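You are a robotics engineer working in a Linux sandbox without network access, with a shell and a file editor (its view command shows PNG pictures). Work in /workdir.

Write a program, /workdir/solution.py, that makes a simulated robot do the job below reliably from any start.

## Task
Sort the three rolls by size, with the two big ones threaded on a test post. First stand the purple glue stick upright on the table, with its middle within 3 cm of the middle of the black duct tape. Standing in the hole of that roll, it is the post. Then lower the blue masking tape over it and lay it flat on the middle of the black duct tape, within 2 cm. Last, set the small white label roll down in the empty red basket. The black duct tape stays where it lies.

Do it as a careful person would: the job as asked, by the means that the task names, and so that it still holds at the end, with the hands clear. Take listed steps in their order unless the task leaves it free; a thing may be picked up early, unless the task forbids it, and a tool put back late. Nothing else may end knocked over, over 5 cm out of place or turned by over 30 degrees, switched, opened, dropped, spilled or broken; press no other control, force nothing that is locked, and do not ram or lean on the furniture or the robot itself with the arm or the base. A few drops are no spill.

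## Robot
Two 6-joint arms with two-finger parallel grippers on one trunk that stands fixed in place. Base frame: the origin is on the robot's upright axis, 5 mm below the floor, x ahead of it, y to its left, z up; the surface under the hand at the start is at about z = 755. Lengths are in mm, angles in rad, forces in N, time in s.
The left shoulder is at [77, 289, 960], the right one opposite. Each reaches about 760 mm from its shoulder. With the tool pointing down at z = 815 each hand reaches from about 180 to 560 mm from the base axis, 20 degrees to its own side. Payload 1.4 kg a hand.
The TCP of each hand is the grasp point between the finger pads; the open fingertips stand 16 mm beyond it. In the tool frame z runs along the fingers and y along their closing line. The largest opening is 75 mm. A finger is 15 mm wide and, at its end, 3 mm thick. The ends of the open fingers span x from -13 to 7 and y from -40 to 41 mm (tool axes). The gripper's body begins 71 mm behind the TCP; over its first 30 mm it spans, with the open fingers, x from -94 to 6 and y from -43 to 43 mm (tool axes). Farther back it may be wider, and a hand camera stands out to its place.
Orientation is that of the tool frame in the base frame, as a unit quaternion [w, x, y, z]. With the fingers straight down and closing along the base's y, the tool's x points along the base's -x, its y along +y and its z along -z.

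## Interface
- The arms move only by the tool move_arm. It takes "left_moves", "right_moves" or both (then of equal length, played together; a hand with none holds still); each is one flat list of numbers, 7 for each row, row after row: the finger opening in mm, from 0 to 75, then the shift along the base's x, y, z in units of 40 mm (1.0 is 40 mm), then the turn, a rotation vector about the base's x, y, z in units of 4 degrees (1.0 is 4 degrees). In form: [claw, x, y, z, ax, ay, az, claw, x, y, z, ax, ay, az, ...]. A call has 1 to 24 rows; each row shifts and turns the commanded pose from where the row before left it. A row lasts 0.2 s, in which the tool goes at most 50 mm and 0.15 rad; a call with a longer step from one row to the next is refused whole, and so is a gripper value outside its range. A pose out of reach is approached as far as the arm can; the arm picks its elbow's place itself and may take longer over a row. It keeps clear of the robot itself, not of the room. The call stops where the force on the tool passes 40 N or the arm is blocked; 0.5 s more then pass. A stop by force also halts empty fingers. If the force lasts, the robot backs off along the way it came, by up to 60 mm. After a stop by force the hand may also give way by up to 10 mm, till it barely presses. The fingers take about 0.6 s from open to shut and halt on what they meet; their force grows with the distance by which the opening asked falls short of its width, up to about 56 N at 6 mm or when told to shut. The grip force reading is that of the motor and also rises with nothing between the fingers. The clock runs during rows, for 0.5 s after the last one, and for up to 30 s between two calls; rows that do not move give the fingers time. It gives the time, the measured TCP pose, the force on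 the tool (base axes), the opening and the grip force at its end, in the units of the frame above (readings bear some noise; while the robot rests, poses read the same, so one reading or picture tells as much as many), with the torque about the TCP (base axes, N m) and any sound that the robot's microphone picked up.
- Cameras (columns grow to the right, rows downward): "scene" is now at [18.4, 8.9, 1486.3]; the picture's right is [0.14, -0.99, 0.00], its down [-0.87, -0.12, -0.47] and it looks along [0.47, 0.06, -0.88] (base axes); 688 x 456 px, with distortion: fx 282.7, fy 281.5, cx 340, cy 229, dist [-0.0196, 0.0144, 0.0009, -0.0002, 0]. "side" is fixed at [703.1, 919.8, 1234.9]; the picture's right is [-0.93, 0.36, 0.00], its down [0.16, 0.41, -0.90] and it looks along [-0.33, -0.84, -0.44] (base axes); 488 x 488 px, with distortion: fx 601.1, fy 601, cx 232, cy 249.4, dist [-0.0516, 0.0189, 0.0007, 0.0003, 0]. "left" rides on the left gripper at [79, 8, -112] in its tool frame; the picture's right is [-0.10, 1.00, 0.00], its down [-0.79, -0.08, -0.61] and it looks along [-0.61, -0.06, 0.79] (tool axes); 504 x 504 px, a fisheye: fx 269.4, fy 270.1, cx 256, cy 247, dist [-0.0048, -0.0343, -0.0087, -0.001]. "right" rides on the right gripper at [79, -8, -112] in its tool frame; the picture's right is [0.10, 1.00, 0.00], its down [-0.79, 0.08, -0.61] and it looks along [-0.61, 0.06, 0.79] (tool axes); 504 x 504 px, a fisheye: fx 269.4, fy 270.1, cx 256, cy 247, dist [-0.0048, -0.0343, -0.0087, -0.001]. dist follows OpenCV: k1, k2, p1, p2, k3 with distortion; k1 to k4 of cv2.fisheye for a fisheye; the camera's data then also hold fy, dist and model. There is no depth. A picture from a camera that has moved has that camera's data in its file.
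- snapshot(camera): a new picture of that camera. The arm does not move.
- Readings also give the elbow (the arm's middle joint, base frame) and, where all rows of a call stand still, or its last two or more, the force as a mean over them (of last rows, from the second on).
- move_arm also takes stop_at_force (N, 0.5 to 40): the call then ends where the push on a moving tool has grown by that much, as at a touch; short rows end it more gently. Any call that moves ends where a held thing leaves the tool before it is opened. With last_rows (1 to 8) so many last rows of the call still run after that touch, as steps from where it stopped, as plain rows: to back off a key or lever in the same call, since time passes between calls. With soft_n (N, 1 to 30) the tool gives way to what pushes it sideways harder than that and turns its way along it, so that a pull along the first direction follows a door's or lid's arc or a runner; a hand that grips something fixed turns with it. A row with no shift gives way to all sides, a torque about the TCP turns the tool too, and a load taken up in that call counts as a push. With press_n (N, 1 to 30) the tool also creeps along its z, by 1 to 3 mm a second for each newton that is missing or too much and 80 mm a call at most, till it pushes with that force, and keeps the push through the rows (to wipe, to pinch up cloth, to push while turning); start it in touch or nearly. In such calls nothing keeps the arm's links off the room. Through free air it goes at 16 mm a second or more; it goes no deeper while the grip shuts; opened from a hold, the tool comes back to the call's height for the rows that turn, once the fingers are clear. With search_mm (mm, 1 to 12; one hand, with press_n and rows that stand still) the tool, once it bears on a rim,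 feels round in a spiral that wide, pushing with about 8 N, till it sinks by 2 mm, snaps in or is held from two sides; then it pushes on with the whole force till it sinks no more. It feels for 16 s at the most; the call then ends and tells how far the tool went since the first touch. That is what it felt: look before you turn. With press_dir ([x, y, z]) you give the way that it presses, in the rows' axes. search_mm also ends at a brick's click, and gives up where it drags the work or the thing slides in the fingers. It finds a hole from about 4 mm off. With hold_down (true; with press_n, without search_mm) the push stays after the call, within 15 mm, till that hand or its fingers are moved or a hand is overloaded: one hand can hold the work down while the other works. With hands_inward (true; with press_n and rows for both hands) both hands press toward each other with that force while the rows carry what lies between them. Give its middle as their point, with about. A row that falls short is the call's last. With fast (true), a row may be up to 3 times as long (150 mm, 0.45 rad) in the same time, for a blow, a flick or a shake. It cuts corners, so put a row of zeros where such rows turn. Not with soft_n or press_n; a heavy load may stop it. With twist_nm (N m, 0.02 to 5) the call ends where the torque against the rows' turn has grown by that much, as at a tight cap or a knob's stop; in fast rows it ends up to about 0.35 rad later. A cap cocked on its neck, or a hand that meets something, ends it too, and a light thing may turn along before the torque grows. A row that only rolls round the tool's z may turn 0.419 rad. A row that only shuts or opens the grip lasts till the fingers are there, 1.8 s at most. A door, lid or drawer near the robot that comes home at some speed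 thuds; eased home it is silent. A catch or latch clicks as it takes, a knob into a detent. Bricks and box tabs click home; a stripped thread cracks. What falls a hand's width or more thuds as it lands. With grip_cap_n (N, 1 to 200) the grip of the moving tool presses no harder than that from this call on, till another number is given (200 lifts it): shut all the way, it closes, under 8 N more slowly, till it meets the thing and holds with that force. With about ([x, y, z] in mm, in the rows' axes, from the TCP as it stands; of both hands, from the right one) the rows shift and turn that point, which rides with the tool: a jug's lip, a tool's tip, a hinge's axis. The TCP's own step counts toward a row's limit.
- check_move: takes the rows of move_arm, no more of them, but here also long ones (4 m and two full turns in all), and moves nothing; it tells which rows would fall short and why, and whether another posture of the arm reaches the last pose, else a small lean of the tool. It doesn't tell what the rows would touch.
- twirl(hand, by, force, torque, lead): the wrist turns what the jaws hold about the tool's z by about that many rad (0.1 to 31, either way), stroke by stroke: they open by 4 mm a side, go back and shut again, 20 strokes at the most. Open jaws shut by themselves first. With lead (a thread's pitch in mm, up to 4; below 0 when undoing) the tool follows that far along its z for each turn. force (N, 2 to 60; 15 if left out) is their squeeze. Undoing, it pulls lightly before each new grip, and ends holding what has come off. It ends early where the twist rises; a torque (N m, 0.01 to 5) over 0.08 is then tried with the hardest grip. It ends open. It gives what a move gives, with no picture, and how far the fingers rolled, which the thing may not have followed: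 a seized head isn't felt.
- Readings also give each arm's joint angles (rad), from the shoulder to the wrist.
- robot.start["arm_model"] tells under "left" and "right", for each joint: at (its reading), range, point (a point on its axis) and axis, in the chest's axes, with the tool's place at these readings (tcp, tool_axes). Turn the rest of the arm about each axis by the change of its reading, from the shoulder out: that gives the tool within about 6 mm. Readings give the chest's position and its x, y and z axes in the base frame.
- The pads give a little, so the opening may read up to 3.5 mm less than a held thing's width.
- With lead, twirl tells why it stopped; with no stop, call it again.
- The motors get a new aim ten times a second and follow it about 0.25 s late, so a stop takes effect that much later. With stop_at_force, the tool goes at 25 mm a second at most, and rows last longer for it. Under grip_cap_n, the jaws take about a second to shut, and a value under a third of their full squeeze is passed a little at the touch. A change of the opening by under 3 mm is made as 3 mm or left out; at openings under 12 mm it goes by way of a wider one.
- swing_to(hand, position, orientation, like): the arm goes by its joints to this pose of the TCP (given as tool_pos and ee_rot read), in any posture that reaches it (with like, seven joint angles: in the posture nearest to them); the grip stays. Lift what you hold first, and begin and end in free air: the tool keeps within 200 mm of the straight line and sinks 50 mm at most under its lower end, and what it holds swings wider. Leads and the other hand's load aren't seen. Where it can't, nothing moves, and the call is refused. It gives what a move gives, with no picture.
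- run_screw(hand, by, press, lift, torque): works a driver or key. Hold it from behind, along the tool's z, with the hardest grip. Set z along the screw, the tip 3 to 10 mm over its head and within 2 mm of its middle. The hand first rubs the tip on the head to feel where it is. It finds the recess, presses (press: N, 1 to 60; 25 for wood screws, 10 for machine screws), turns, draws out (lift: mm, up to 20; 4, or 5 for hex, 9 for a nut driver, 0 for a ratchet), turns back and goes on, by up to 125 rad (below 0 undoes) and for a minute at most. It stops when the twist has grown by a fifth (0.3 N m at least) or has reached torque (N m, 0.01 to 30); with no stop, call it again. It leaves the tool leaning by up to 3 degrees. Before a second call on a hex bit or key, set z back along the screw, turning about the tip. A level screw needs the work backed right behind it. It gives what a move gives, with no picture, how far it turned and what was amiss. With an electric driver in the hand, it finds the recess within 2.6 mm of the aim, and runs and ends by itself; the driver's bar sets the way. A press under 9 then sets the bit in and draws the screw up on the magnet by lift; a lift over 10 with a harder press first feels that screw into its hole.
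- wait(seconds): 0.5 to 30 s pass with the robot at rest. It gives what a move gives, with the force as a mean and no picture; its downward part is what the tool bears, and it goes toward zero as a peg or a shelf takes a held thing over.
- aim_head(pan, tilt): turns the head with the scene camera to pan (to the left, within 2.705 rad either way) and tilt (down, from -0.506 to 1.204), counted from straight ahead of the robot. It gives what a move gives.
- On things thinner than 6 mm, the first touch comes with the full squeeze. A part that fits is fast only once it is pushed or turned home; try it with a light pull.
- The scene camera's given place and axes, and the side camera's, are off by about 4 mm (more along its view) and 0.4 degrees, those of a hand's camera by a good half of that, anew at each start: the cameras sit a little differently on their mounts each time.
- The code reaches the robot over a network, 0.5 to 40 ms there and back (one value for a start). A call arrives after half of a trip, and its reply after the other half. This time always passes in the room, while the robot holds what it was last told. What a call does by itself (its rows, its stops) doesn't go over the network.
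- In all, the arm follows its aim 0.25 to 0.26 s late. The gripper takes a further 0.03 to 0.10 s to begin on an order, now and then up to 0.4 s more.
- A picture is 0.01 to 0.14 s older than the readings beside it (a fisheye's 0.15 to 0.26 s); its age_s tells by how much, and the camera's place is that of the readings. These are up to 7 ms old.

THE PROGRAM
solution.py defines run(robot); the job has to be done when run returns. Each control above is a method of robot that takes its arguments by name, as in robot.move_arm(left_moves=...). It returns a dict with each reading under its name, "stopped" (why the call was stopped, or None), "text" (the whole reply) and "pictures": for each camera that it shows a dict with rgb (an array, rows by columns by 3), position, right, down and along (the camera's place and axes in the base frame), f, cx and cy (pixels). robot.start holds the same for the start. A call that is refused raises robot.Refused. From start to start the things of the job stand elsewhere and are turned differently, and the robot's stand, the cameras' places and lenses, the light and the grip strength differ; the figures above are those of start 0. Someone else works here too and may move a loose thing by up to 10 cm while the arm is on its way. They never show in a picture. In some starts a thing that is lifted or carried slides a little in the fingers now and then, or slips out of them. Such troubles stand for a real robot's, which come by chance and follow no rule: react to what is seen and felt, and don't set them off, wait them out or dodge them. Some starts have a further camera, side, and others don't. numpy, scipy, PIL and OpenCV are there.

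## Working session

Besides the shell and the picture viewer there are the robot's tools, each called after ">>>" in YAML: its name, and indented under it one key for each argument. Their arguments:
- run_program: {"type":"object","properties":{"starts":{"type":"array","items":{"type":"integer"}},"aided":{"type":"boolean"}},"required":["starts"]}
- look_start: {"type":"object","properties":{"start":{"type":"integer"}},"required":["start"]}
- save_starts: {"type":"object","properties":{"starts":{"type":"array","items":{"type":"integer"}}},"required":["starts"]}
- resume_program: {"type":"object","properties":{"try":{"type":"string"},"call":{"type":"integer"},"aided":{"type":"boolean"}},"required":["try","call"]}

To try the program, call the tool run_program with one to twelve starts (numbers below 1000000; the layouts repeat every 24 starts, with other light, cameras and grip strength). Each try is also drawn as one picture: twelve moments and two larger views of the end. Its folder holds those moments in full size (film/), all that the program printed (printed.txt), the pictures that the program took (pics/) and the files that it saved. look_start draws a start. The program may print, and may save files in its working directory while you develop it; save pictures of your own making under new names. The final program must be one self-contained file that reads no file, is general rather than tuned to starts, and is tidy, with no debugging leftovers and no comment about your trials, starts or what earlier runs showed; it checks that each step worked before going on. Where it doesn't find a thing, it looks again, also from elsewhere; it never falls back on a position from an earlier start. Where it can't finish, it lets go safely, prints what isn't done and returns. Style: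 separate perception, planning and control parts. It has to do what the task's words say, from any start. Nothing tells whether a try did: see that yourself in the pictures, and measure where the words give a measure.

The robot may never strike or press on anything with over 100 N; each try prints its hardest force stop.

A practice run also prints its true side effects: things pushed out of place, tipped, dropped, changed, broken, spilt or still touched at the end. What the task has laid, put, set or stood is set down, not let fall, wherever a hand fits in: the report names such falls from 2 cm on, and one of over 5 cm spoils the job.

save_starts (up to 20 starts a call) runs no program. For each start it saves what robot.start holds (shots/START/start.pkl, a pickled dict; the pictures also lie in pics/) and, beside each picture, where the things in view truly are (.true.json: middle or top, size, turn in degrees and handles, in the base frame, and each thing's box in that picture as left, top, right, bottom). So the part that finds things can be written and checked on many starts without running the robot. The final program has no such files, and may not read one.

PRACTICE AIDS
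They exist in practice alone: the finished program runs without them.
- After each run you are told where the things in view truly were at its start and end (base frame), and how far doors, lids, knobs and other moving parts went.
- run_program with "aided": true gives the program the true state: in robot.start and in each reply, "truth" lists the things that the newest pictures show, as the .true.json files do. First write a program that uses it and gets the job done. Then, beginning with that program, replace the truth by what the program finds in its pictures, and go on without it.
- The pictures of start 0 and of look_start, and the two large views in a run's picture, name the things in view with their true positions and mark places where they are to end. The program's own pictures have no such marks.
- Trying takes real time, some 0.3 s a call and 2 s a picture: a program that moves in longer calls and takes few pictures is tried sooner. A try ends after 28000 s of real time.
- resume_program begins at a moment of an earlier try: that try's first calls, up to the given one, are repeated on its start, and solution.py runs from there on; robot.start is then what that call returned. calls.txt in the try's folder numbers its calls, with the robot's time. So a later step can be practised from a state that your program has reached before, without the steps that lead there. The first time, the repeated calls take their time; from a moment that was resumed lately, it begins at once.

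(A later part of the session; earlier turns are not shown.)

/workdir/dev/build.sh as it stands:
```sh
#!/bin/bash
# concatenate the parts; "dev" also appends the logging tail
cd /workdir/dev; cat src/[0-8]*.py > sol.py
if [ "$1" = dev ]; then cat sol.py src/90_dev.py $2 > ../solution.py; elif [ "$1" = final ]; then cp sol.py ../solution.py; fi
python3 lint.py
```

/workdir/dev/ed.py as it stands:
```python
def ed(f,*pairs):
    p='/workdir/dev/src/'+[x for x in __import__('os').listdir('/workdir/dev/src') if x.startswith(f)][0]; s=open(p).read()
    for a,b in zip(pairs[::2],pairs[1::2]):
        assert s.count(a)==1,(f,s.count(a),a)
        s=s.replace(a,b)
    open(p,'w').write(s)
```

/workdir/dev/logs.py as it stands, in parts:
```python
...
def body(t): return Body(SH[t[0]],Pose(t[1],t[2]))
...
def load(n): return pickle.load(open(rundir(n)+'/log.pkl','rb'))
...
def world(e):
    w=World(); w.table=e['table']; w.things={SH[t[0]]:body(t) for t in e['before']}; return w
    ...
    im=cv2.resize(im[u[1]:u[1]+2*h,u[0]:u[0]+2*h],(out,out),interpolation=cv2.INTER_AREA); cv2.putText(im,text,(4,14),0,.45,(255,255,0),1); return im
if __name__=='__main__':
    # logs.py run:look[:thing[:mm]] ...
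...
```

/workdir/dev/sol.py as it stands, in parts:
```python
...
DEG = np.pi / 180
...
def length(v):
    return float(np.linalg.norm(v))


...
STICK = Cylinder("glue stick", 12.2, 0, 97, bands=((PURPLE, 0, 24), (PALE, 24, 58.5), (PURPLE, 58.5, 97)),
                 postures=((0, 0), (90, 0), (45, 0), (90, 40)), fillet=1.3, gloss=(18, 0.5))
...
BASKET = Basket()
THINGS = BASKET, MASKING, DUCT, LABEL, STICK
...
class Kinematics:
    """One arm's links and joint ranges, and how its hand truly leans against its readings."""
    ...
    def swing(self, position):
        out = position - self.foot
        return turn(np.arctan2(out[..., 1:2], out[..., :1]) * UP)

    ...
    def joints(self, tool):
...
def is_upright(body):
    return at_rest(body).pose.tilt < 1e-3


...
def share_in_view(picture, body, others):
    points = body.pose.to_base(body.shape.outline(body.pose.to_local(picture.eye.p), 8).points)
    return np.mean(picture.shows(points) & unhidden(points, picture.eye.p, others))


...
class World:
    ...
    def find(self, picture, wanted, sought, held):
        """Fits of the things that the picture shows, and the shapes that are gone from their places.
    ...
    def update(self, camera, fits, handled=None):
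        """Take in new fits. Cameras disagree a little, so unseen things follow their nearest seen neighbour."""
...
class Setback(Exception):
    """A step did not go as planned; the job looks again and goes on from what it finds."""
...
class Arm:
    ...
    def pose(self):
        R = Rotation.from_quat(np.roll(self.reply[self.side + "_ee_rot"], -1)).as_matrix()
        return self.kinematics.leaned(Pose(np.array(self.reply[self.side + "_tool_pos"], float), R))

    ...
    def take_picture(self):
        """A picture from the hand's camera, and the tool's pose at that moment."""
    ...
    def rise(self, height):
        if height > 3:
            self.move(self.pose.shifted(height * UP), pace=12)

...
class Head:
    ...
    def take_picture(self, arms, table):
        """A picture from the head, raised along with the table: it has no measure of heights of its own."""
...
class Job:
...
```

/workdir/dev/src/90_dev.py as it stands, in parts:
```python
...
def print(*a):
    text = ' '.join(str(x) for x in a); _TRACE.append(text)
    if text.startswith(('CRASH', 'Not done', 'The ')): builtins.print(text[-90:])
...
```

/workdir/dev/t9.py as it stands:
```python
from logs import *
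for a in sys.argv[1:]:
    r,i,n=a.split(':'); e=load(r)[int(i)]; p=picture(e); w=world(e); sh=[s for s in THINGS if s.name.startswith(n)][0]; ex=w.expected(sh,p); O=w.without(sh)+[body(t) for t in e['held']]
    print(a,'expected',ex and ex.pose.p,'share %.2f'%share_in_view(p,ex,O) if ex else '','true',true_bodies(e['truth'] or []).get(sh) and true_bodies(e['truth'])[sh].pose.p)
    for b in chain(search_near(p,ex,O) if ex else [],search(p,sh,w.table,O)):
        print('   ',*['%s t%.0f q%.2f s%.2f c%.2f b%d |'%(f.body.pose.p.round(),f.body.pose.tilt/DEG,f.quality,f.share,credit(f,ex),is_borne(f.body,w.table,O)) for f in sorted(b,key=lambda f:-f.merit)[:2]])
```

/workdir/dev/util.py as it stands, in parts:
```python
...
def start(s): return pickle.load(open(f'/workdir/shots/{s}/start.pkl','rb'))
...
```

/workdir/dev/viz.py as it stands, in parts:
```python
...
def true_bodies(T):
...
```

>>> save_starts:
  starts: [2400,2401,2402,2403,2404,2405,2406,2407,2408,2409,2410,2411,2412,2413,2414,2415,2416,2417,2418,2419]

```text
shots/2400: start.pkl, pics/000_scene.true.json, pics/000_right.true.json, pics/000_left.true.json, pics/000_side.true.json
shots/2401: start.pkl, pics/000_scene.true.json, pics/000_right.true.json, pics/000_left.true.json, pics/000_side.true.json
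shots/2402: start.pkl, pics/000_scene.true.json, pics/000_right.true.json, pics/000_left.true.json, pics/000_side.true.json
shots/2403: start.pkl, pics/000_scene.true.json, pics/000_right.true.json, pics/000_left.true.json, pics/000_side.true.json
shots/2404: start.pkl, pics/000_scene.true.json, pics/000_right.true.json, pics/000_left.true.json, pics/000_side.true.json
shots/2405: start.pkl, pics/000_scene.true.json, pics/000_right.true.json, pics/000_left.true.json, pics/000_side.true.json
shots/2406: start.pkl, pics/000_scene.true.json, pics/000_right.true.json, pics/000_left.true.json, pics/000_side.true.json
shots/2407: start.pkl, pics/000_scene.true.json, pics/000_right.true.json, pics/000_left.true.json, pics/000_side.true.json
shots/2408: start.pkl, pics/000_scene.true.json, pics/000_right.true.json, pics/000_left.true.json, pics/000_side.true.json
shots/2409: start.pkl, pics/000_scene.true.json, pics/000_right.true.json, pics/000_left.true.json, pics/000_side.true.json
shots/2410: start.pkl, pics/000_scene.true.json, pics/000_right.true.json, pics/000_left.true.json, pics/000_side.true.json
shots/2411: start.pkl, pics/000_scene.true.json, pics/000_right.true.json, pics/000_left.true.json, pics/000_side.true.json
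shots/2412: start.pkl, pics/000_scene.true.json, pics/000_right.true.json, pics/000_left.true.json, pics/000_side.true.json
shots/2413: start.pkl, pics/000_scene.true.json, pics/000_right.true.json, pics/000_left.true.json, pics/000_side.true.json
shots/2414: start.pkl, pics/000_scene.true.json, pics/000_right.true.json, pics/000_left.true.json, pics/000_side.true.json
shots/2415: start.pkl, pics/000_scene.true.json, pics/000_right.true.json, pics/000_left.true.json, pics/000_side.true.json
shots/2416: start.pkl, pics/000_scene.true.json, pics/000_right.true.json, pics/000_left.true.json, pics/000_side.true.json
shots/2417: start.pkl, pics/000_scene.true.json, pics/000_right.true.json, pics/000_left.true.json, pics/000_side.true.json
shots/2418: start.pkl, pics/000_scene.true.json, pics/000_right.true.json, pics/000_left.true.json, pics/000_side.true.json
shots/2419: start.pkl, pics/000_scene.true.json, pics/000_right.true.json, pics/000_left.true.json, pics/000_side.true.json
```

>>> save_starts:
  starts: [96,97,98,99,100,101,102,103,104,105,106,107,108,109,110,111,112,113,114,115]

```text
shots/96: start.pkl, pics/000_scene.true.json, pics/000_right.true.json, pics/000_left.true.json, pics/000_side.true.json
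shots/97: start.pkl, pics/000_scene.true.json, pics/000_right.true.json, pics/000_left.true.json, pics/000_side.true.json
shots/98: start.pkl, pics/000_scene.true.json, pics/000_right.true.json, pics/000_left.true.json, pics/000_side.true.json
shots/99: start.pkl, pics/000_scene.true.json, pics/000_right.true.json, pics/000_left.true.json, pics/000_side.true.json
shots/100: start.pkl, pics/000_scene.true.json, pics/000_right.true.json, pics/000_left.true.json, pics/000_side.true.json
shots/101: start.pkl, pics/000_scene.true.json, pics/000_right.true.json, pics/000_left.true.json, pics/000_side.true.json
shots/102: start.pkl, pics/000_scene.true.json, pics/000_right.true.json, pics/000_left.true.json, pics/000_side.true.json
shots/103: start.pkl, pics/000_scene.true.json, pics/000_right.true.json, pics/000_left.true.json, pics/000_side.true.json
shots/104: start.pkl, pics/000_scene.true.json, pics/000_right.true.json, pics/000_left.true.json, pics/000_side.true.json
shots/105: start.pkl, pics/000_scene.true.json, pics/000_right.true.json, pics/000_left.true.json, pics/000_side.true.json
shots/106: start.pkl, pics/000_scene.true.json, pics/000_right.true.json, pics/000_left.true.json, pics/000_side.true.json
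shots/107: start.pkl, pics/000_scene.true.json, pics/000_right.true.json, pics/000_left.true.json, pics/000_side.true.json
shots/108: start.pkl, pics/000_scene.true.json, pics/000_right.true.json, pics/000_left.true.json, pics/000_side.true.json
shots/109: start.pkl, pics/000_scene.true.json, pics/000_right.true.json, pics/000_left.true.json, pics/000_side.true.json
shots/110: start.pkl, pics/000_scene.true.json, pics/000_right.true.json, pics/000_left.true.json, pics/000_side.true.json
shots/111: start.pkl, pics/000_scene.true.json, pics/000_right.true.json, pics/000_left.true.json, pics/000_side.true.json
shots/112: start.pkl, pics/000_scene.true.json, pics/000_right.true.json, pics/000_left.true.json, pics/000_side.true.json
shots/113: start.pkl, pics/000_scene.true.json, pics/000_right.true.json, pics/000_left.true.json, pics/000_side.true.json
shots/114: start.pkl, pics/000_scene.true.json, pics/000_right.true.json, pics/000_left.true.json, pics/000_side.true.json
shots/115: start.pkl, pics/000_scene.true.json, pics/000_right.true.json, pics/000_left.true.json, pics/000_side.true.json
```

>>> save_starts:
  starts: [120,121,122,123,124,125,126,127,128,129,130,131,132,133,134,135,136,137,138,139]

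```text
shots/120: start.pkl, pics/000_scene.true.json, pics/000_right.true.json, pics/000_left.true.json, pics/000_side.true.json
shots/121: start.pkl, pics/000_scene.true.json, pics/000_right.true.json, pics/000_left.true.json, pics/000_side.true.json
shots/122: start.pkl, pics/000_scene.true.json, pics/000_right.true.json, pics/000_left.true.json, pics/000_side.true.json
shots/123: start.pkl, pics/000_scene.true.json, pics/000_right.true.json, pics/000_left.true.json, pics/000_side.true.json
shots/124: start.pkl, pics/000_scene.true.json, pics/000_right.true.json, pics/000_left.true.json, pics/000_side.true.json
shots/125: start.pkl, pics/000_scene.true.json, pics/000_right.true.json, pics/000_left.true.json, pics/000_side.true.json
shots/126: start.pkl, pics/000_scene.true.json, pics/000_right.true.json, pics/000_left.true.json, pics/000_side.true.json
shots/127: start.pkl, pics/000_scene.true.json, pics/000_right.true.json, pics/000_left.true.json, pics/000_side.true.json
shots/128: start.pkl, pics/000_scene.true.json, pics/000_right.true.json, pics/000_left.true.json, pics/000_side.true.json
shots/129: start.pkl, pics/000_scene.true.json, pics/000_right.true.json, pics/000_left.true.json, pics/000_side.true.json
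shots/130: start.pkl, pics/000_scene.true.json, pics/000_right.true.json, pics/000_left.true.json, pics/000_side.true.json
shots/131: start.pkl, pics/000_scene.true.json, pics/000_right.true.json, pics/000_left.true.json, pics/000_side.true.json
shots/132: start.pkl, pics/000_scene.true.json, pics/000_right.true.json, pics/000_left.true.json, pics/000_side.true.json
shots/133: start.pkl, pics/000_scene.true.json, pics/000_right.true.json, pics/000_left.true.json, pics/000_side.true.json
shots/134: start.pkl, pics/000_scene.true.json, pics/000_right.true.json, pics/000_left.true.json, pics/000_side.true.json
shots/135: start.pkl, pics/000_scene.true.json, pics/000_right.true.json, pics/000_left.true.json, pics/000_side.true.json
shots/136: start.pkl, pics/000_scene.true.json, pics/000_right.true.json, pics/000_left.true.json, pics/000_side.true.json
shots/137: start.pkl, pics/000_scene.true.json, pics/000_right.true.json, pics/000_left.true.json, pics/000_side.true.json
shots/138: start.pkl, pics/000_scene.true.json, pics/000_right.true.json, pics/000_left.true.json, pics/000_side.true.json
shots/139: start.pkl, pics/000_scene.true.json, pics/000_right.true.json, pics/000_left.true.json, pics/000_side.true.json
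```

>>> save_starts:
  starts: [144,145,146,147,148,149,150,151,152,153,154,155,156,157,158,159,160,161,162,163]

```text
shots/144: start.pkl, pics/000_scene.true.json, pics/000_right.true.json, pics/000_left.true.json, pics/000_side.true.json
shots/145: start.pkl, pics/000_scene.true.json, pics/000_right.true.json, pics/000_left.true.json, pics/000_side.true.json
shots/146: start.pkl, pics/000_scene.true.json, pics/000_right.true.json, pics/000_left.true.json, pics/000_side.true.json
shots/147: start.pkl, pics/000_scene.true.json, pics/000_right.true.json, pics/000_left.true.json, pics/000_side.true.json
shots/148: start.pkl, pics/000_scene.true.json, pics/000_right.true.json, pics/000_left.true.json, pics/000_side.true.json
shots/149: start.pkl, pics/000_scene.true.json, pics/000_right.true.json, pics/000_left.true.json, pics/000_side.true.json
shots/150: start.pkl, pics/000_scene.true.json, pics/000_right.true.json, pics/000_left.true.json, pics/000_side.true.json
shots/151: start.pkl, pics/000_scene.true.json, pics/000_right.true.json, pics/000_left.true.json, pics/000_side.true.json
shots/152: start.pkl, pics/000_scene.true.json, pics/000_right.true.json, pics/000_left.true.json, pics/000_side.true.json
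shots/153: start.pkl, pics/000_scene.true.json, pics/000_right.true.json, pics/000_left.true.json, pics/000_side.true.json
shots/154: start.pkl, pics/000_scene.true.json, pics/000_right.true.json, pics/000_left.true.json, pics/000_side.true.json
shots/155: start.pkl, pics/000_scene.true.json, pics/000_right.true.json, pics/000_left.true.json, pics/000_side.true.json
shots/156: start.pkl, pics/000_scene.true.json, pics/000_right.true.json, pics/000_left.true.json, pics/000_side.true.json
shots/157: start.pkl, pics/000_scene.true.json, pics/000_right.true.json, pics/000_left.true.json, pics/000_side.true.json
shots/158: start.pkl, pics/000_scene.true.json, pics/000_right.true.json, pics/000_left.true.json, pics/000_side.true.json
shots/159: start.pkl, pics/000_scene.true.json, pics/000_right.true.json, pics/000_left.true.json, pics/000_side.true.json
shots/160: start.pkl, pics/000_scene.true.json, pics/000_right.true.json, pics/000_left.true.json, pics/000_side.true.json
shots/161: start.pkl, pics/000_scene.true.json, pics/000_right.true.json, pics/000_left.true.json, pics/000_side.true.json
shots/162: start.pkl, pics/000_scene.true.json, pics/000_right.true.json, pics/000_left.true.json, pics/000_side.true.json
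shots/163: start.pkl, pics/000_scene.true.json, pics/000_right.true.json, pics/000_left.true.json, pics/000_side.true.json
```

>>> save_starts:
  starts: [168,169,170,171,172,173,174,175,176,177,178,179,180,181,182,183,184,185,186,187]

```text
shots/168: start.pkl, pics/000_scene.true.json, pics/000_right.true.json, pics/000_left.true.json, pics/000_side.true.json
shots/169: start.pkl, pics/000_scene.true.json, pics/000_right.true.json, pics/000_left.true.json, pics/000_side.true.json
shots/170: start.pkl, pics/000_scene.true.json, pics/000_right.true.json, pics/000_left.true.json, pics/000_side.true.json
shots/171: start.pkl, pics/000_scene.true.json, pics/000_right.true.json, pics/000_left.true.json, pics/000_side.true.json
shots/172: start.pkl, pics/000_scene.true.json, pics/000_right.true.json, pics/000_left.true.json, pics/000_side.true.json
shots/173: start.pkl, pics/000_scene.true.json, pics/000_right.true.json, pics/000_left.true.json, pics/000_side.true.json
shots/174: start.pkl, pics/000_scene.true.json, pics/000_right.true.json, pics/000_left.true.json, pics/000_side.true.json
shots/175: start.pkl, pics/000_scene.true.json, pics/000_right.true.json, pics/000_left.true.json, pics/000_side.true.json
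shots/176: start.pkl, pics/000_scene.true.json, pics/000_right.true.json, pics/000_left.true.json, pics/000_side.true.json
shots/177: start.pkl, pics/000_scene.true.json, pics/000_right.true.json, pics/000_left.true.json, pics/000_side.true.json
shots/178: start.pkl, pics/000_scene.true.json, pics/000_right.true.json, pics/000_left.true.json, pics/000_side.true.json
shots/179: start.pkl, pics/000_scene.true.json, pics/000_right.true.json, pics/000_left.true.json, pics/000_side.true.json
shots/180: start.pkl, pics/000_scene.true.json, pics/000_right.true.json, pics/000_left.true.json, pics/000_side.true.json
shots/181: start.pkl, pics/000_scene.true.json, pics/000_right.true.json, pics/000_left.true.json, pics/000_side.true.json
shots/182: start.pkl, pics/000_scene.true.json, pics/000_right.true.json, pics/000_left.true.json, pics/000_side.true.json
shots/183: start.pkl, pics/000_scene.true.json, pics/000_right.true.json, pics/000_left.true.json, pics/000_side.true.json
shots/184: start.pkl, pics/000_scene.true.json, pics/000_right.true.json, pics/000_left.true.json, pics/000_side.true.json
shots/185: start.pkl, pics/000_scene.true.json, pics/000_right.true.json, pics/000_left.true.json, pics/000_side.true.json
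shots/186: start.pkl, pics/000_scene.true.json, pics/000_right.true.json, pics/000_left.true.json, pics/000_side.true.json
shots/187: start.pkl, pics/000_scene.true.json, pics/000_right.true.json, pics/000_left.true.json, pics/000_side.true.json
```

>>> save_starts:
  starts: [192,193,194,195,196,197,198,199,200,201,202,203,204,205,206,207,208,209,210,211]

```text
shots/192: start.pkl, pics/000_scene.true.json, pics/000_right.true.json, pics/000_left.true.json, pics/000_side.true.json
shots/193: start.pkl, pics/000_scene.true.json, pics/000_right.true.json, pics/000_left.true.json, pics/000_side.true.json
shots/194: start.pkl, pics/000_scene.true.json, pics/000_right.true.json, pics/000_left.true.json, pics/000_side.true.json
shots/195: start.pkl, pics/000_scene.true.json, pics/000_right.true.json, pics/000_left.true.json, pics/000_side.true.json
shots/196: start.pkl, pics/000_scene.true.json, pics/000_right.true.json, pics/000_left.true.json, pics/000_side.true.json
shots/197: start.pkl, pics/000_scene.true.json, pics/000_right.true.json, pics/000_left.true.json, pics/000_side.true.json
shots/198: start.pkl, pics/000_scene.true.json, pics/000_right.true.json, pics/000_left.true.json, pics/000_side.true.json
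shots/199: start.pkl, pics/000_scene.true.json, pics/000_right.true.json, pics/000_left.true.json, pics/000_side.true.json
shots/200: start.pkl, pics/000_scene.true.json, pics/000_right.true.json, pics/000_left.true.json, pics/000_side.true.json
shots/201: start.pkl, pics/000_scene.true.json, pics/000_right.true.json, pics/000_left.true.json, pics/000_side.true.json
shots/202: start.pkl, pics/000_scene.true.json, pics/000_right.true.json, pics/000_left.true.json, pics/000_side.true.json
shots/203: start.pkl, pics/000_scene.true.json, pics/000_right.true.json, pics/000_left.true.json, pics/000_side.true.json
shots/204: start.pkl, pics/000_scene.true.json, pics/000_right.true.json, pics/000_left.true.json, pics/000_side.true.json
shots/205: start.pkl, pics/000_scene.true.json, pics/000_right.true.json, pics/000_left.true.json, pics/000_side.true.json
shots/206: start.pkl, pics/000_scene.true.json, pics/000_right.true.json, pics/000_left.true.json, pics/000_side.true.json
shots/207: start.pkl, pics/000_scene.true.json, pics/000_right.true.json, pics/000_left.true.json, pics/000_side.true.json
shots/208: start.pkl, pics/000_scene.true.json, pics/000_right.true.json, pics/000_left.true.json, pics/000_side.true.json
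shots/209: start.pkl, pics/000_scene.true.json, pics/000_right.true.json, pics/000_left.true.json, pics/000_side.true.json
shots/210: start.pkl, pics/000_scene.true.json, pics/000_right.true.json, pics/000_left.true.json, pics/000_side.true.json
shots/211: start.pkl, pics/000_scene.true.json, pics/000_right.true.json, pics/000_left.true.json, pics/000_side.true.json
```

```bash
cd /workdir/dev && cat > t14.py <<'E'
import pickle,glob,json,numpy as np,sys
rows={}
for d in glob.glob('/workdir/shots/*'):
    s=int(d.split('/')[-1]); S=pickle.load(open(d+'/start.pkl','rb')); T={}
    for f in glob.glob(d+'/pics/*.true.json'):
        j=json.load(open(f)); j=j if isinstance(j,list) else j.get('things',j)
        for t in j:
            if 'centre' in t: T[t['name']]=t
    g=lambda n: tuple(int(round(v/1)) for v in T[n]['centre'][:2]) if n in T else None
    rows.setdefault(s%24,[]).append((s,np.round(S['left_tool_pos']).astype(int).tolist(),np.round(S['right_tool_pos']).astype(int).tolist(),round(S['left_joint angles'][3],2),round(S['right_joint angles'][3],2),S['head pan, tilt'],g('duct tape'),g('spare basket'),g('glue stick'),g('masking tape'),g('spare label roll')))
print(sum(map(len,rows.values())))
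for k in sorted(rows):
    R=sorted(rows[k]); m=np.median([r[6] for r in R if r[6]],0)
    for r in R:
        if not r[6] or np.abs(r[6]-m).max()>8 or max(r[3:5])>2: print(k,*r,'shift',r[6] and r[6]-m)
E
python t14.py; df -h /workdir | tail -1
```

```text
180
2 74 [304, 134, 966] [297, -152, 966] 1.63 1.7 [0.134, 1.066] (630, -156) None (592, -24) (364, -100) (370, 257) shift [53. 47.]
2 170 [314, 113, 973] [247, -113, 1025] 1.51 1.53 [-0.213, 1.103] (630, -156) None (592, -24) (364, -100) (370, 257) shift [53. 47.]
5 29 [249, 311, 879] [249, -314, 880] 2.85 2.85 [0.771, 1.201] (530, 145) (346, 508) (447, 183) (332, -23) (197, 160) shift [ 53. 417.]
8 2408 [303, 136, 1011] [299, -148, 999] 1.44 1.54 [0.286, 1.07] (366, -205) (598, 314) (516, -41) (345, 20) (245, 150) shift [-47.  53.]
18 66 [322, 276, 968] [272, -10, 968] 1.73 1.32 [0.546, 1.098] (454, -38) (595, 496) (469, 106) (258, 135) (299, 352) shift [50.  1.]
18 114 [296, 303, 972] [273, -2, 972] 1.83 1.26 [0.583, 0.972] (454, -38) (595, 496) (469, 106) (258, 135) (299, 352) shift [50.  1.]
18 138 [294, 298, 970] [308, -377, 969] 1.84 1.74 [0.559, 1.047] (454, -38) (595, 496) (469, 106) (258, 135) (299, 352) shift [50.  1.]
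18 162 [315, 370, 968] [309, -376, 966] 1.73 1.76 [0.337, 0.935] (454, -38) (595, 496) (469, 106) (258, 135) (299, 352) shift [50.  1.]
/dev/vda        252G  6.6G   75G   9% /
```

```bash
cd /workdir/dev && python t9.py 16.29:0:duct 16.29:0:label 16.29:1:bask; python logs.py 16.29:0 16.29:1; cat > ../solution.py <<'E'
import numpy as np
def run(robot):
    for name,row in dict(fwd=[.3,0,0,0,0,0],fwd40=[1,0,0,0,0,0],up=[0,0,1,0,0,0],fwdup=[.8,0,.8,0,0,0],far=[3,0,3,0,0,0],pitchup=[0,0,.3,0,-2,0],pitchdn=[.5,0,.5,0,2,0],side=[0,.5,0,0,0,0]).items():
        r=robot.check_move(left_moves=[75]+row); print(name,r['text'][:230].replace('\n',' | '))
    r=robot.move_arm(left_moves=[75,.8,0,.8,0,0,0]*3); print([k for k in r if 'reach' in k],r['stopped'],r['left_tool_pos'],r['left_joint angles'])
    try:
        r=robot.swing_to(hand='right',position=[320,-300,990],orientation=[0,0,1,0]); print(r['stopped'],r['t'],r['right_tool_pos'],r['right_joint angles'])
    except robot.Refused as e: print('refused',e)
E
```

```text
16.29:0:duct expected None  true [530. 145. 775.]
    [340. 542. 779.] t0 q0.29 s0.88 c-0.36 b1 | [307. 571. 779.] t0 q0.28 s0.69 c-0.37 b1 |
16.29:0:label expected None  true [197. 160. 779.]
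    [475. 214. 783.] t0 q0.34 s1.00 c-0.31 b1 | [299. 576. 783.] t0 q0.33 s0.66 c-0.32 b1 |
    [470. 208. 788.] t88 q0.46 s1.00 c-0.29 b1 | [470. 208. 789.] t88 q0.44 s1.00 c-0.31 b1 |
16.29:1:bask expected None  true None
    [450. 461. 810.] t0 q0.39 s0.77 c-0.11 b1 | [450. 461. 810.] t0 q0.39 s0.77 c-0.11 b1 |
```

>>> run_program:
  starts: [29]
  aided: true

```text
start 29: the program ran to its end; ended at 3 s after 10 calls; force stops 0; side effects: none; picture: runs/025_start29/film.png
truly, at the start (base frame, mm): glue stick middle [447.0, 183.0, 793.0], turned -51.0 degrees; sorting table top [462.0, 264.0, 751.0], turned -51.0 degrees; masking tape middle [332.0, -23.0, 764.0], turned -118.0 degrees; duct tape middle [530.0, 145.0, 775.0], turned -51.0 degrees; spare label roll middle [197.0, 160.0, 779.0], turned -14.0 degrees; spare basket top [346.0, 507.0, 757.0], turned -24.0 degrees; spare basket middle [346.0, 508.0, 813.0], turned -24.0 degrees; glue stick cap middle [447.0, 183.0, 831.0], turned -51.0 degrees; right drawer of the table middle [513.0, -80.0, 656.0], slid to 0.0 (shut 0.0, open 310.0)
truly, at the end (base frame, mm): glue stick middle [447.0, 183.0, 793.0], turned -51.0 degrees; sorting table top [462.0, 264.0, 751.0], turned -51.0 degrees; masking tape middle [332.0, -23.0, 764.0], turned -118.0 degrees; duct tape middle [530.0, 145.0, 775.0], turned -51.0 degrees; spare label roll middle [197.0, 160.0, 779.0], turned -14.0 degrees; spare basket top [346.0, 507.0, 757.0], turned -24.0 degrees; spare basket middle [346.0, 508.0, 813.0], turned -24.0 degrees; glue stick cap middle [447.0, 183.0, 831.0], turned -51.0 degrees; left drawer of the table middle [139.0, 390.0, 656.0], slid to 0.0 (shut 0.0, open 310.0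); right drawer of the table middle [513.0, -80.0, 656.0], slid to 0.0 (shut 0.0, open 310.0)
truly, parts that move: right drawer of the table slides from 0 (shut) to 310 (open) mm: 0 at the start, 0 to 0 on the way, 0 at the end; left drawer of the table slides from 0 (shut) to 310 (open) mm: 0 at the start, 0 to 0 on the way, 0 at the end
fwd every row is in reach
fwd40 every row is in reach
up left hand would fall short: row 1 (row 1: the arm would meet the robot's body; short by 39.0 mm and 0.0 rad; no clear posture reaches the last pose from here; it does with the tool turned by [-0.192, 0.07, -0.157] rad about the ba
fwdup left hand would fall short: row 1 (row 1: the arm would meet the robot's body; short by 39.0 mm and 0.0 rad; another posture of the arm reaches the last pose)
far left hand would fall short: row 1 (row 1: the arm would meet the robot's body; short by 163.0 mm and 0.0 rad; another posture of the arm reaches the last pose)
pitchup every row is in reach
pitchdn left hand would fall short: row 1 (row 1: the arm would meet the robot's body; short by 27.0 mm and 0.14 rad; another posture of the arm reaches the last pose)
side every row is in reach
['left hand out of reach, approached as far as the arm can'] None [248.9, 311.1, 878.5] [0.009, -0.871, 0.0, 2.84, 0.476, 1.574, -0.288]
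None 2.5 [317.5, -299.5, 990.1] [-0.003, 0.108, 0.0, 1.67, 1.361, 1.56, -0.003]
```

View /workdir/dev/a.png

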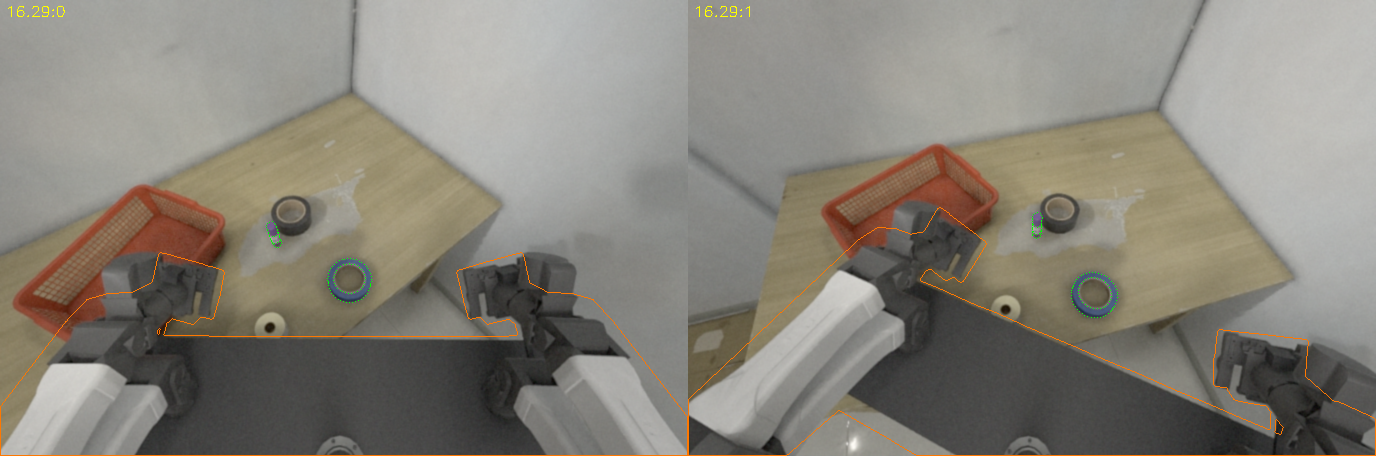

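```bash
cd /workdir/dev && python - <<'E'
from ed import ed
ed('40','''                raise Setback(f"the {self.side} arm was stopped: {self.reply['stopped']}")
''','''                raise Setback(f"the {self.side} arm was stopped: {self.reply['stopped']}")
            if "out of reach" in self.reply["text"]:
                raise Setback(f"the {self.side} arm fell short of its way")

    def unfold(self):
        """Swing the arm out and up by its joints if it is folded; going straight up, it would meet the robot."""
        if self.kinematics.joints(self.pose)[2] > Kinematics.HIGHEST[2]:
            position = self.pose.p + self.kinematics.swing(self.pose.p) @ (60, 0, 130)
            self.reply = self.robot.swing_to(hand=self.side, position=position.tolist(),
                                             orientation=self.reply[self.side + "_ee_rot"])
''')
ed('50','''            arm.rise(self.world.table + STICK.height + 35 - arm.pose.p[2])
''','''            arm.unfold()
            arm.rise(self.world.table + STICK.height + 35 - arm.pose.p[2])
''')
E
./build.sh dev; cat util.py | head -30; cat > t15.py <<'E'
from logs import *
from multiprocessing import Pool
import json
cv2.setNumThreads(1)
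class Fake:
    def __init__(s,S): s.start=S
    def snapshot(s,camera): return s.start
def truth(s):
    T={}
    for f in glob.glob('/workdir/shots/%d/pics/*.true.json'%s):
        j=json.load(open(f)); j=j if isinstance(j,list) else j.get('things',j)
        T.update({t['name']:t for t in j if 'centre' in t})
    return T
def setup(s):
    S=pickle.load(open('/workdir/shots/%d/start.pkl'%s,'rb')); job=Job(Fake(S)); return job,job.head.take_picture(job.arms,755.),truth(s)
def one(s):
    job,p,T=setup(s); B=true_bodies(T); fits,_=job.world.find(p,THINGS,THINGS,[]); out=[]; st=[]
    for sh,b in B.items():
        v=share_in_view(p,b,[o for o in B.values() if o is not b]); f=fits.get(sh)
        if f and (length((f.body.pose.p-b.pose.p)[:2])>28 or not is_upright(f.body)): out.append('%d:%s WRONG v%.2f q%.2f s%.2f d%.0f t%.0f'%(s,sh.name[:4],v,f.quality,f.share,length((f.body.pose.p-b.pose.p)[:2]),f.body.pose.tilt/DEG))
        elif not f and v>.55: out.append('%d:%s MISS v%.2f'%(s,sh.name[:4],v))
        elif f and v>.7: st.append((sh.name,f.quality))
    f=fits.get(BASKET)
    if not f: out.append('%d:bask MISS'%s)
    elif 'spare basket' in T and length((f.body.pose.p-T['spare basket']['centre'])[:2])>28: out.append('%d:bask WRONG q%.2f s%.2f'%(s,f.quality,f.share))
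    else: st.append(('basket',f.quality))
    for a in job.arms:
        if a.mount is a.stated_mount: out.append('%d:%s NOCAL'%(s,a.side))
        st.append(('mount',length(a.mount.p-a.stated_mount.p)))
    return out,st
if __name__=='__main__':
    R=Pool(4).map(one,[int(a) for a in sys.argv[1:]] or sorted(int(d.split('/')[-1]) for d in glob.glob('/workdir/shots/*')))
    print(' ; '.join(o for r in R for o in r[0]))
    for n in sorted({x[0] for r in R for x in r[1]}):
        q=[x[1] for r in R for x in r[1] if x[0]==n]; print(n,len(q),' '.join('%.2f'%v for v in np.percentile(q,[0,2,10,50,100])))
E
nproc; time OMP_NUM_THREADS=1 python t15.py
```

```text
import json,glob,pickle,numpy as np,cv2
def truth(s):
    T={}
    for f in glob.glob(f'/workdir/shots/{s}/pics/*.true.json'):
        for t in json.load(open(f))['things']:
            n=t['name']
            if n=='spare basket' and 'top' in t: n='basket floor'
            T[n]=t
    return T
def start(s): return pickle.load(open(f'/workdir/shots/{s}/start.pkl','rb'))
def sheet(ims,cols,path):
    h=max(i.shape[0] for i in ims); w=max(i.shape[1] for i in ims)
    rows=(len(ims)+cols-1)//cols
    S=np.zeros((rows*h,cols*w,3),np.uint8)
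    for k,i in enumerate(ims):
        S[k//cols*h:k//cols*h+i.shape[0],k%cols*w:k%cols*w+i.shape[1]]=i
    cv2.imwrite(path,S[...,::-1])
2
0:bask MISS ; 1:bask MISS ; 2:labe MISS v0.91 ; 2:bask MISS ; 3:bask MISS ; 4:duct MISS v0.91 ; 4:labe MISS v0.76 ; 4:bask MISS ; 5:bask MISS ; 6:labe MISS v0.59 ; 6:bask MISS ; 7:labe MISS v0.58 ; 8:bask MISS ; 9:labe MISS v0.59 ; 9:bask MISS ; 10:bask WRONG q0.82 s0.36 ; 11:labe MISS v0.72 ; 11:bask MISS ; 16:bask WRONG q0.60 s0.43 ; 17:bask MISS ; 19:labe MISS v0.93 ; 19:bask MISS ; 29:labe MISS v0.72 ; 29:bask MISS ; 35:labe MISS v1.00 ; 35:bask MISS ; 37:bask MISS ; 39:bask MISS ; 40:bask MISS ; 41:bask MISS ; 42:bask MISS ; 43:bask MISS ; 48:bask MISS ; 49:bask MISS ; 50:labe MISS v0.72 ; 51:labe MISS v0.66 ; 51:bask MISS ; 52:duct MISS v0.94 ; 52:bask MISS ; 53:bask MISS ; 55:bask MISS ; 56:labe MISS v0.60 ; 56:bask MISS ; 57:bask MISS ; 58:bask MISS ; 59:bask MISS ; 60:bask MISS ; 61:bask MISS ; 63:bask MISS ; 64:duct MISS v0.70 ; 64:bask WRONG q0.57 s0.48 ; 65:bask MISS ; 66:bask MISS ; 67:labe MISS v0.94 ; 67:bask MISS ; 72:bask MISS ; 73:bask WRONG q0.77 s0.49 ; 74:bask MISS ; 75:bask MISS ; 76:bask MISS ; 77:bask MISS ; 78:bask MISS ; 79:bask WRONG q0.55 s0.59 ; 81:labe MISS v0.72 ; 81:bask MISS ; 96:bask MISS ; 97:duct MISS v0.68 ; 97:bask MISS ; 98:bask MISS ; 99:bask MISS ; 100:bask MISS ; 101:labe MISS v0.79 ; 101:bask MISS ; 103:bask MISS ; 104:bask MISS ; 105:bask MISS ; 106:bask MISS ; 108:bask MISS ; 109:bask MISS ; 111:bask MISS ; 112:bask MISS ; 113:bask MISS ; 114:bask MISS ; 121:duct MISS v0.68 ; 121:bask MISS ; 122:labe MISS v0.63 ; 122:bask WRONG q0.60 s0.49 ; 123:bask WRONG q0.53 s0.58 ; 124:duct MISS v1.00 ; 124:bask MISS ; 125:bask MISS ; 126:bask MISS ; 127:bask MISS ; 128:bask MISS ; 129:bask MISS ; 131:labe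 MISS v0.72 ; 131:bask MISS ; 132:labe MISS v0.63 ; 132:bask MISS ; 133:bask MISS ; 136:bask MISS ; 137:bask MISS ; 138:bask MISS ; 144:bask MISS ; 145:bask MISS ; 146:bask WRONG q0.59 s0.55 ; 147:bask WRONG q0.61 s0.48 ; 148:bask MISS ; 149:labe MISS v0.79 ; 149:bask WRONG q0.72 s0.31 ; 152:bask MISS ; 154:duct MISS v0.66 ; 154:bask MISS ; 155:bask MISS ; 156:labe MISS v0.56 ; 156:bask MISS ; 157:bask MISS ; 159:duct MISS v0.69 ; 159:bask MISS ; 160:duct MISS v0.89 ; 160:bask MISS ; 161:bask MISS ; 162:bask WRONG q0.61 s0.54 ; 169:duct MISS v0.58 ; 169:bask MISS ; 170:bask MISS ; 171:bask MISS ; 172:bask MISS ; 173:bask MISS ; 174:bask MISS ; 175:bask MISS ; 176:duct MISS v0.91 ; 176:bask MISS ; 177:bask MISS ; 178:labe MISS v1.00 ; 178:bask MISS ; 180:labe MISS v0.60 ; 180:bask MISS ; 181:bask MISS ; 182:bask WRONG q0.87 s0.50 ; 183:bask MISS ; 184:bask MISS ; 185:bask MISS ; 187:bask MISS ; 192:bask MISS ; 193:duct MISS v0.62 ; 193:bask MISS ; 194:labe MISS v0.96 ; 194:bask MISS ; 195:bask MISS ; 196:bask MISS ; 197:bask MISS ; 200:bask MISS ; 201:bask MISS ; 202:bask MISS ; 203:bask MISS ; 204:bask MISS ; 205:bask MISS ; 207:duct MISS v1.00 ; 207:bask MISS ; 208:duct MISS v0.88 ; 208:bask MISS ; 209:bask WRONG q0.64 s0.42 ; 210:bask MISS ; 2400:bask MISS ; 2401:bask WRONG q0.65 s0.44 ; 2402:labe MISS v0.78 ; 2402:bask MISS ; 2403:bask MISS ; 2404:bask MISS ; 2405:bask WRONG q0.72 s0.32 ; 2408:bask MISS ; 2409:bask MISS ; 2410:bask MISS ; 2411:labe MISS v0.59 ; 2411:bask MISS ; 2412:bask MISS ; 2413:bask MISS ; 2416:duct MISS v0.77 ; 2416:bask MISS ; 2417:labe MISS v0.63 ; 2417:bask MISS ; 2418:bask MISS ; 2419:bask WRONG q0.54 s0.74
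basket 37 0.69 0.70 0.73 0.86 1.00
duct tape 65 0.85 0.90 0.92 0.96 0.97
glue stick 179 0.74 0.75 0.76 0.83 0.90
label roll 118 0.71 0.77 0.84 0.93 1.00
masking tape 159 0.95 0.97 0.99 1.00 1.00
mount 360 0.30 0.80 1.64 3.16 9.27
real	1m32.355s
user	2m59.403s
sys	0m2.201s
```

>>> run_program:
  starts: [29]
  aided: true

```text
start 29: the program ran to its end; ended at 4 s after 5 calls; force stops 0; side effects: none; picture: runs/026_start29/film.png
truly, at the start (base frame, mm): glue stick middle [447.0, 183.0, 793.0], turned -51.0 degrees; sorting table top [462.0, 264.0, 751.0], turned -51.0 degrees; masking tape middle [332.0, -23.0, 764.0], turned -118.0 degrees; duct tape middle [530.0, 145.0, 775.0], turned -51.0 degrees; spare label roll middle [197.0, 160.0, 779.0], turned -14.0 degrees; spare basket top [346.0, 507.0, 757.0], turned -24.0 degrees; spare basket middle [346.0, 508.0, 813.0], turned -24.0 degrees; glue stick cap middle [447.0, 183.0, 831.0], turned -51.0 degrees; right drawer of the table middle [513.0, -80.0, 656.0], slid to 0.0 (shut 0.0, open 310.0)
truly, at the end (base frame, mm): glue stick middle [447.0, 183.0, 793.0], turned -51.0 degrees; sorting table top [462.0, 264.0, 751.0], turned -51.0 degrees; masking tape middle [332.0, -23.0, 764.0], turned -118.0 degrees; duct tape middle [530.0, 145.0, 775.0], turned -51.0 degrees; spare label roll middle [197.0, 160.0, 779.0], turned -14.0 degrees; spare basket top [346.0, 507.0, 757.0], turned -24.0 degrees; spare basket middle [346.0, 508.0, 813.0], turned -24.0 degrees; glue stick cap middle [447.0, 183.0, 831.0], turned -51.0 degrees; right drawer of the table middle [513.0, -80.0, 656.0], slid to 0.0 (shut 0.0, open 310.0)
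truly, parts that move: right drawer of the table slides from 0 (shut) to 310 (open) mm: 0 at the start, 0 to 0 on the way, 0 at the end
ck in the duct tape; lay the masking tape over the post; set the label roll in the basket.
```

```bash
cd /workdir/dev && ls ../runs | tail -5 && cat ../runs/026_start29/trace.txt; cat ../runs/026_start29/printed.txt; cat ../runs/026_start29/calls.txt; wc src/*
```

```text
016_start32
016_start33
016_start34
025_start29
026_start29
mount left [4.3 0.8 -2.6]
mount right [2.4 -0.4 -3.2]
      !! 1 left hand out of reach, approached as far as the arm can row 1 (row 1: the arm would meet the robot's body; short by 7.0 mm and 0.0 rad)
    l rise       call 1 to [248.8 311.3 887.0] by [0.0 0.0 7.7] err [-0.1 -0.1 -7.7] [0.0 0.0 0.0] F [0.0, -1.6, -1.9] w 75.0 lean [0.0 0.0]
Setback: the left arm fell short of its way.
SEEK duct tape
      !! 2 left hand out of reach, approached as far as the arm can row 1 (row 1: the arm would meet the robot's body; short by 7.0 mm and 0.0 rad)
    l rise       call 2 to [248.7 311.2 887.0] by [0.0 0.0 7.7] err [-0.5 0.3 -7.9] [0.1 0.3 -0.1] F [1.1, -0.3, -0.9] w 75.0 lean [0.0 0.0]
Setback: the left arm fell short of its way.
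      !! 3 left hand out of reach, approached as far as the arm can row 1 (row 1: the arm would meet the robot's body; short by 8.0 mm and 0.0 rad)
    l rise       call 3 to [248.2 311.5 887.0] by [0.0 0.0 7.9] err [0.0 0.0 -7.9] [0.0 0.0 0.0] F [0.5, 0.9, -1.6] w 75.0 lean [0.0 0.0]
Setback: the left arm fell short of its way.
SEEK duct tape
      !! 4 left hand out of reach, approached as far as the arm can row 1 (row 1: the arm would meet the robot's body; short by 8.0 mm and 0.0 rad)
    l rise       call 4 to [248.2 311.5 887.0] by [0.0 0.0 7.9] err [0.0 0.0 -7.9] [0.0 0.0 0.0] F [1.1, 0.4, -1.9] w 75.0 lean [0.0 0.0]
Setback: the left arm fell short of its way.
      !! 5 left hand out of reach, approached as far as the arm can row 1 (row 1: the arm would meet the robot's body; short by 8.0 mm and 0.0 rad)
    l rise       call 5 to [248.2 311.5 887.0] by [0.0 0.0 7.9] err [0.0 0.0 -7.9] [0.0 0.0 0.0] F [0.2, -0.7, -0.5] w 75.0 lean [0.0 0.0]
Setback: the left arm fell short of its way.
Not done: stand the glue stick in the duct tape; lay the masking tape over the post; set the label roll in the basket.
calls 5 looks 0 cpu 0
ck in the duct tape; lay the masking tape over the post; set the label roll in the basket.
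1 0.8 s move_arm
2 1.5 s move_arm
3 2.2 s move_arm
4 3.0 s move_arm
5 3.7 s move_arm
  438  2563 19510 src/00_head.py
  211  1394 11270 src/10_perception.py
  231  1435 11231 src/20_world.py
  249  1749 12859 src/30_planning.py
  173   922  8819 src/40_control.py
  298  1396 13193 src/50_job.py
   66   597  4791 src/90_dev.py
 1666 10056 81673 total
```

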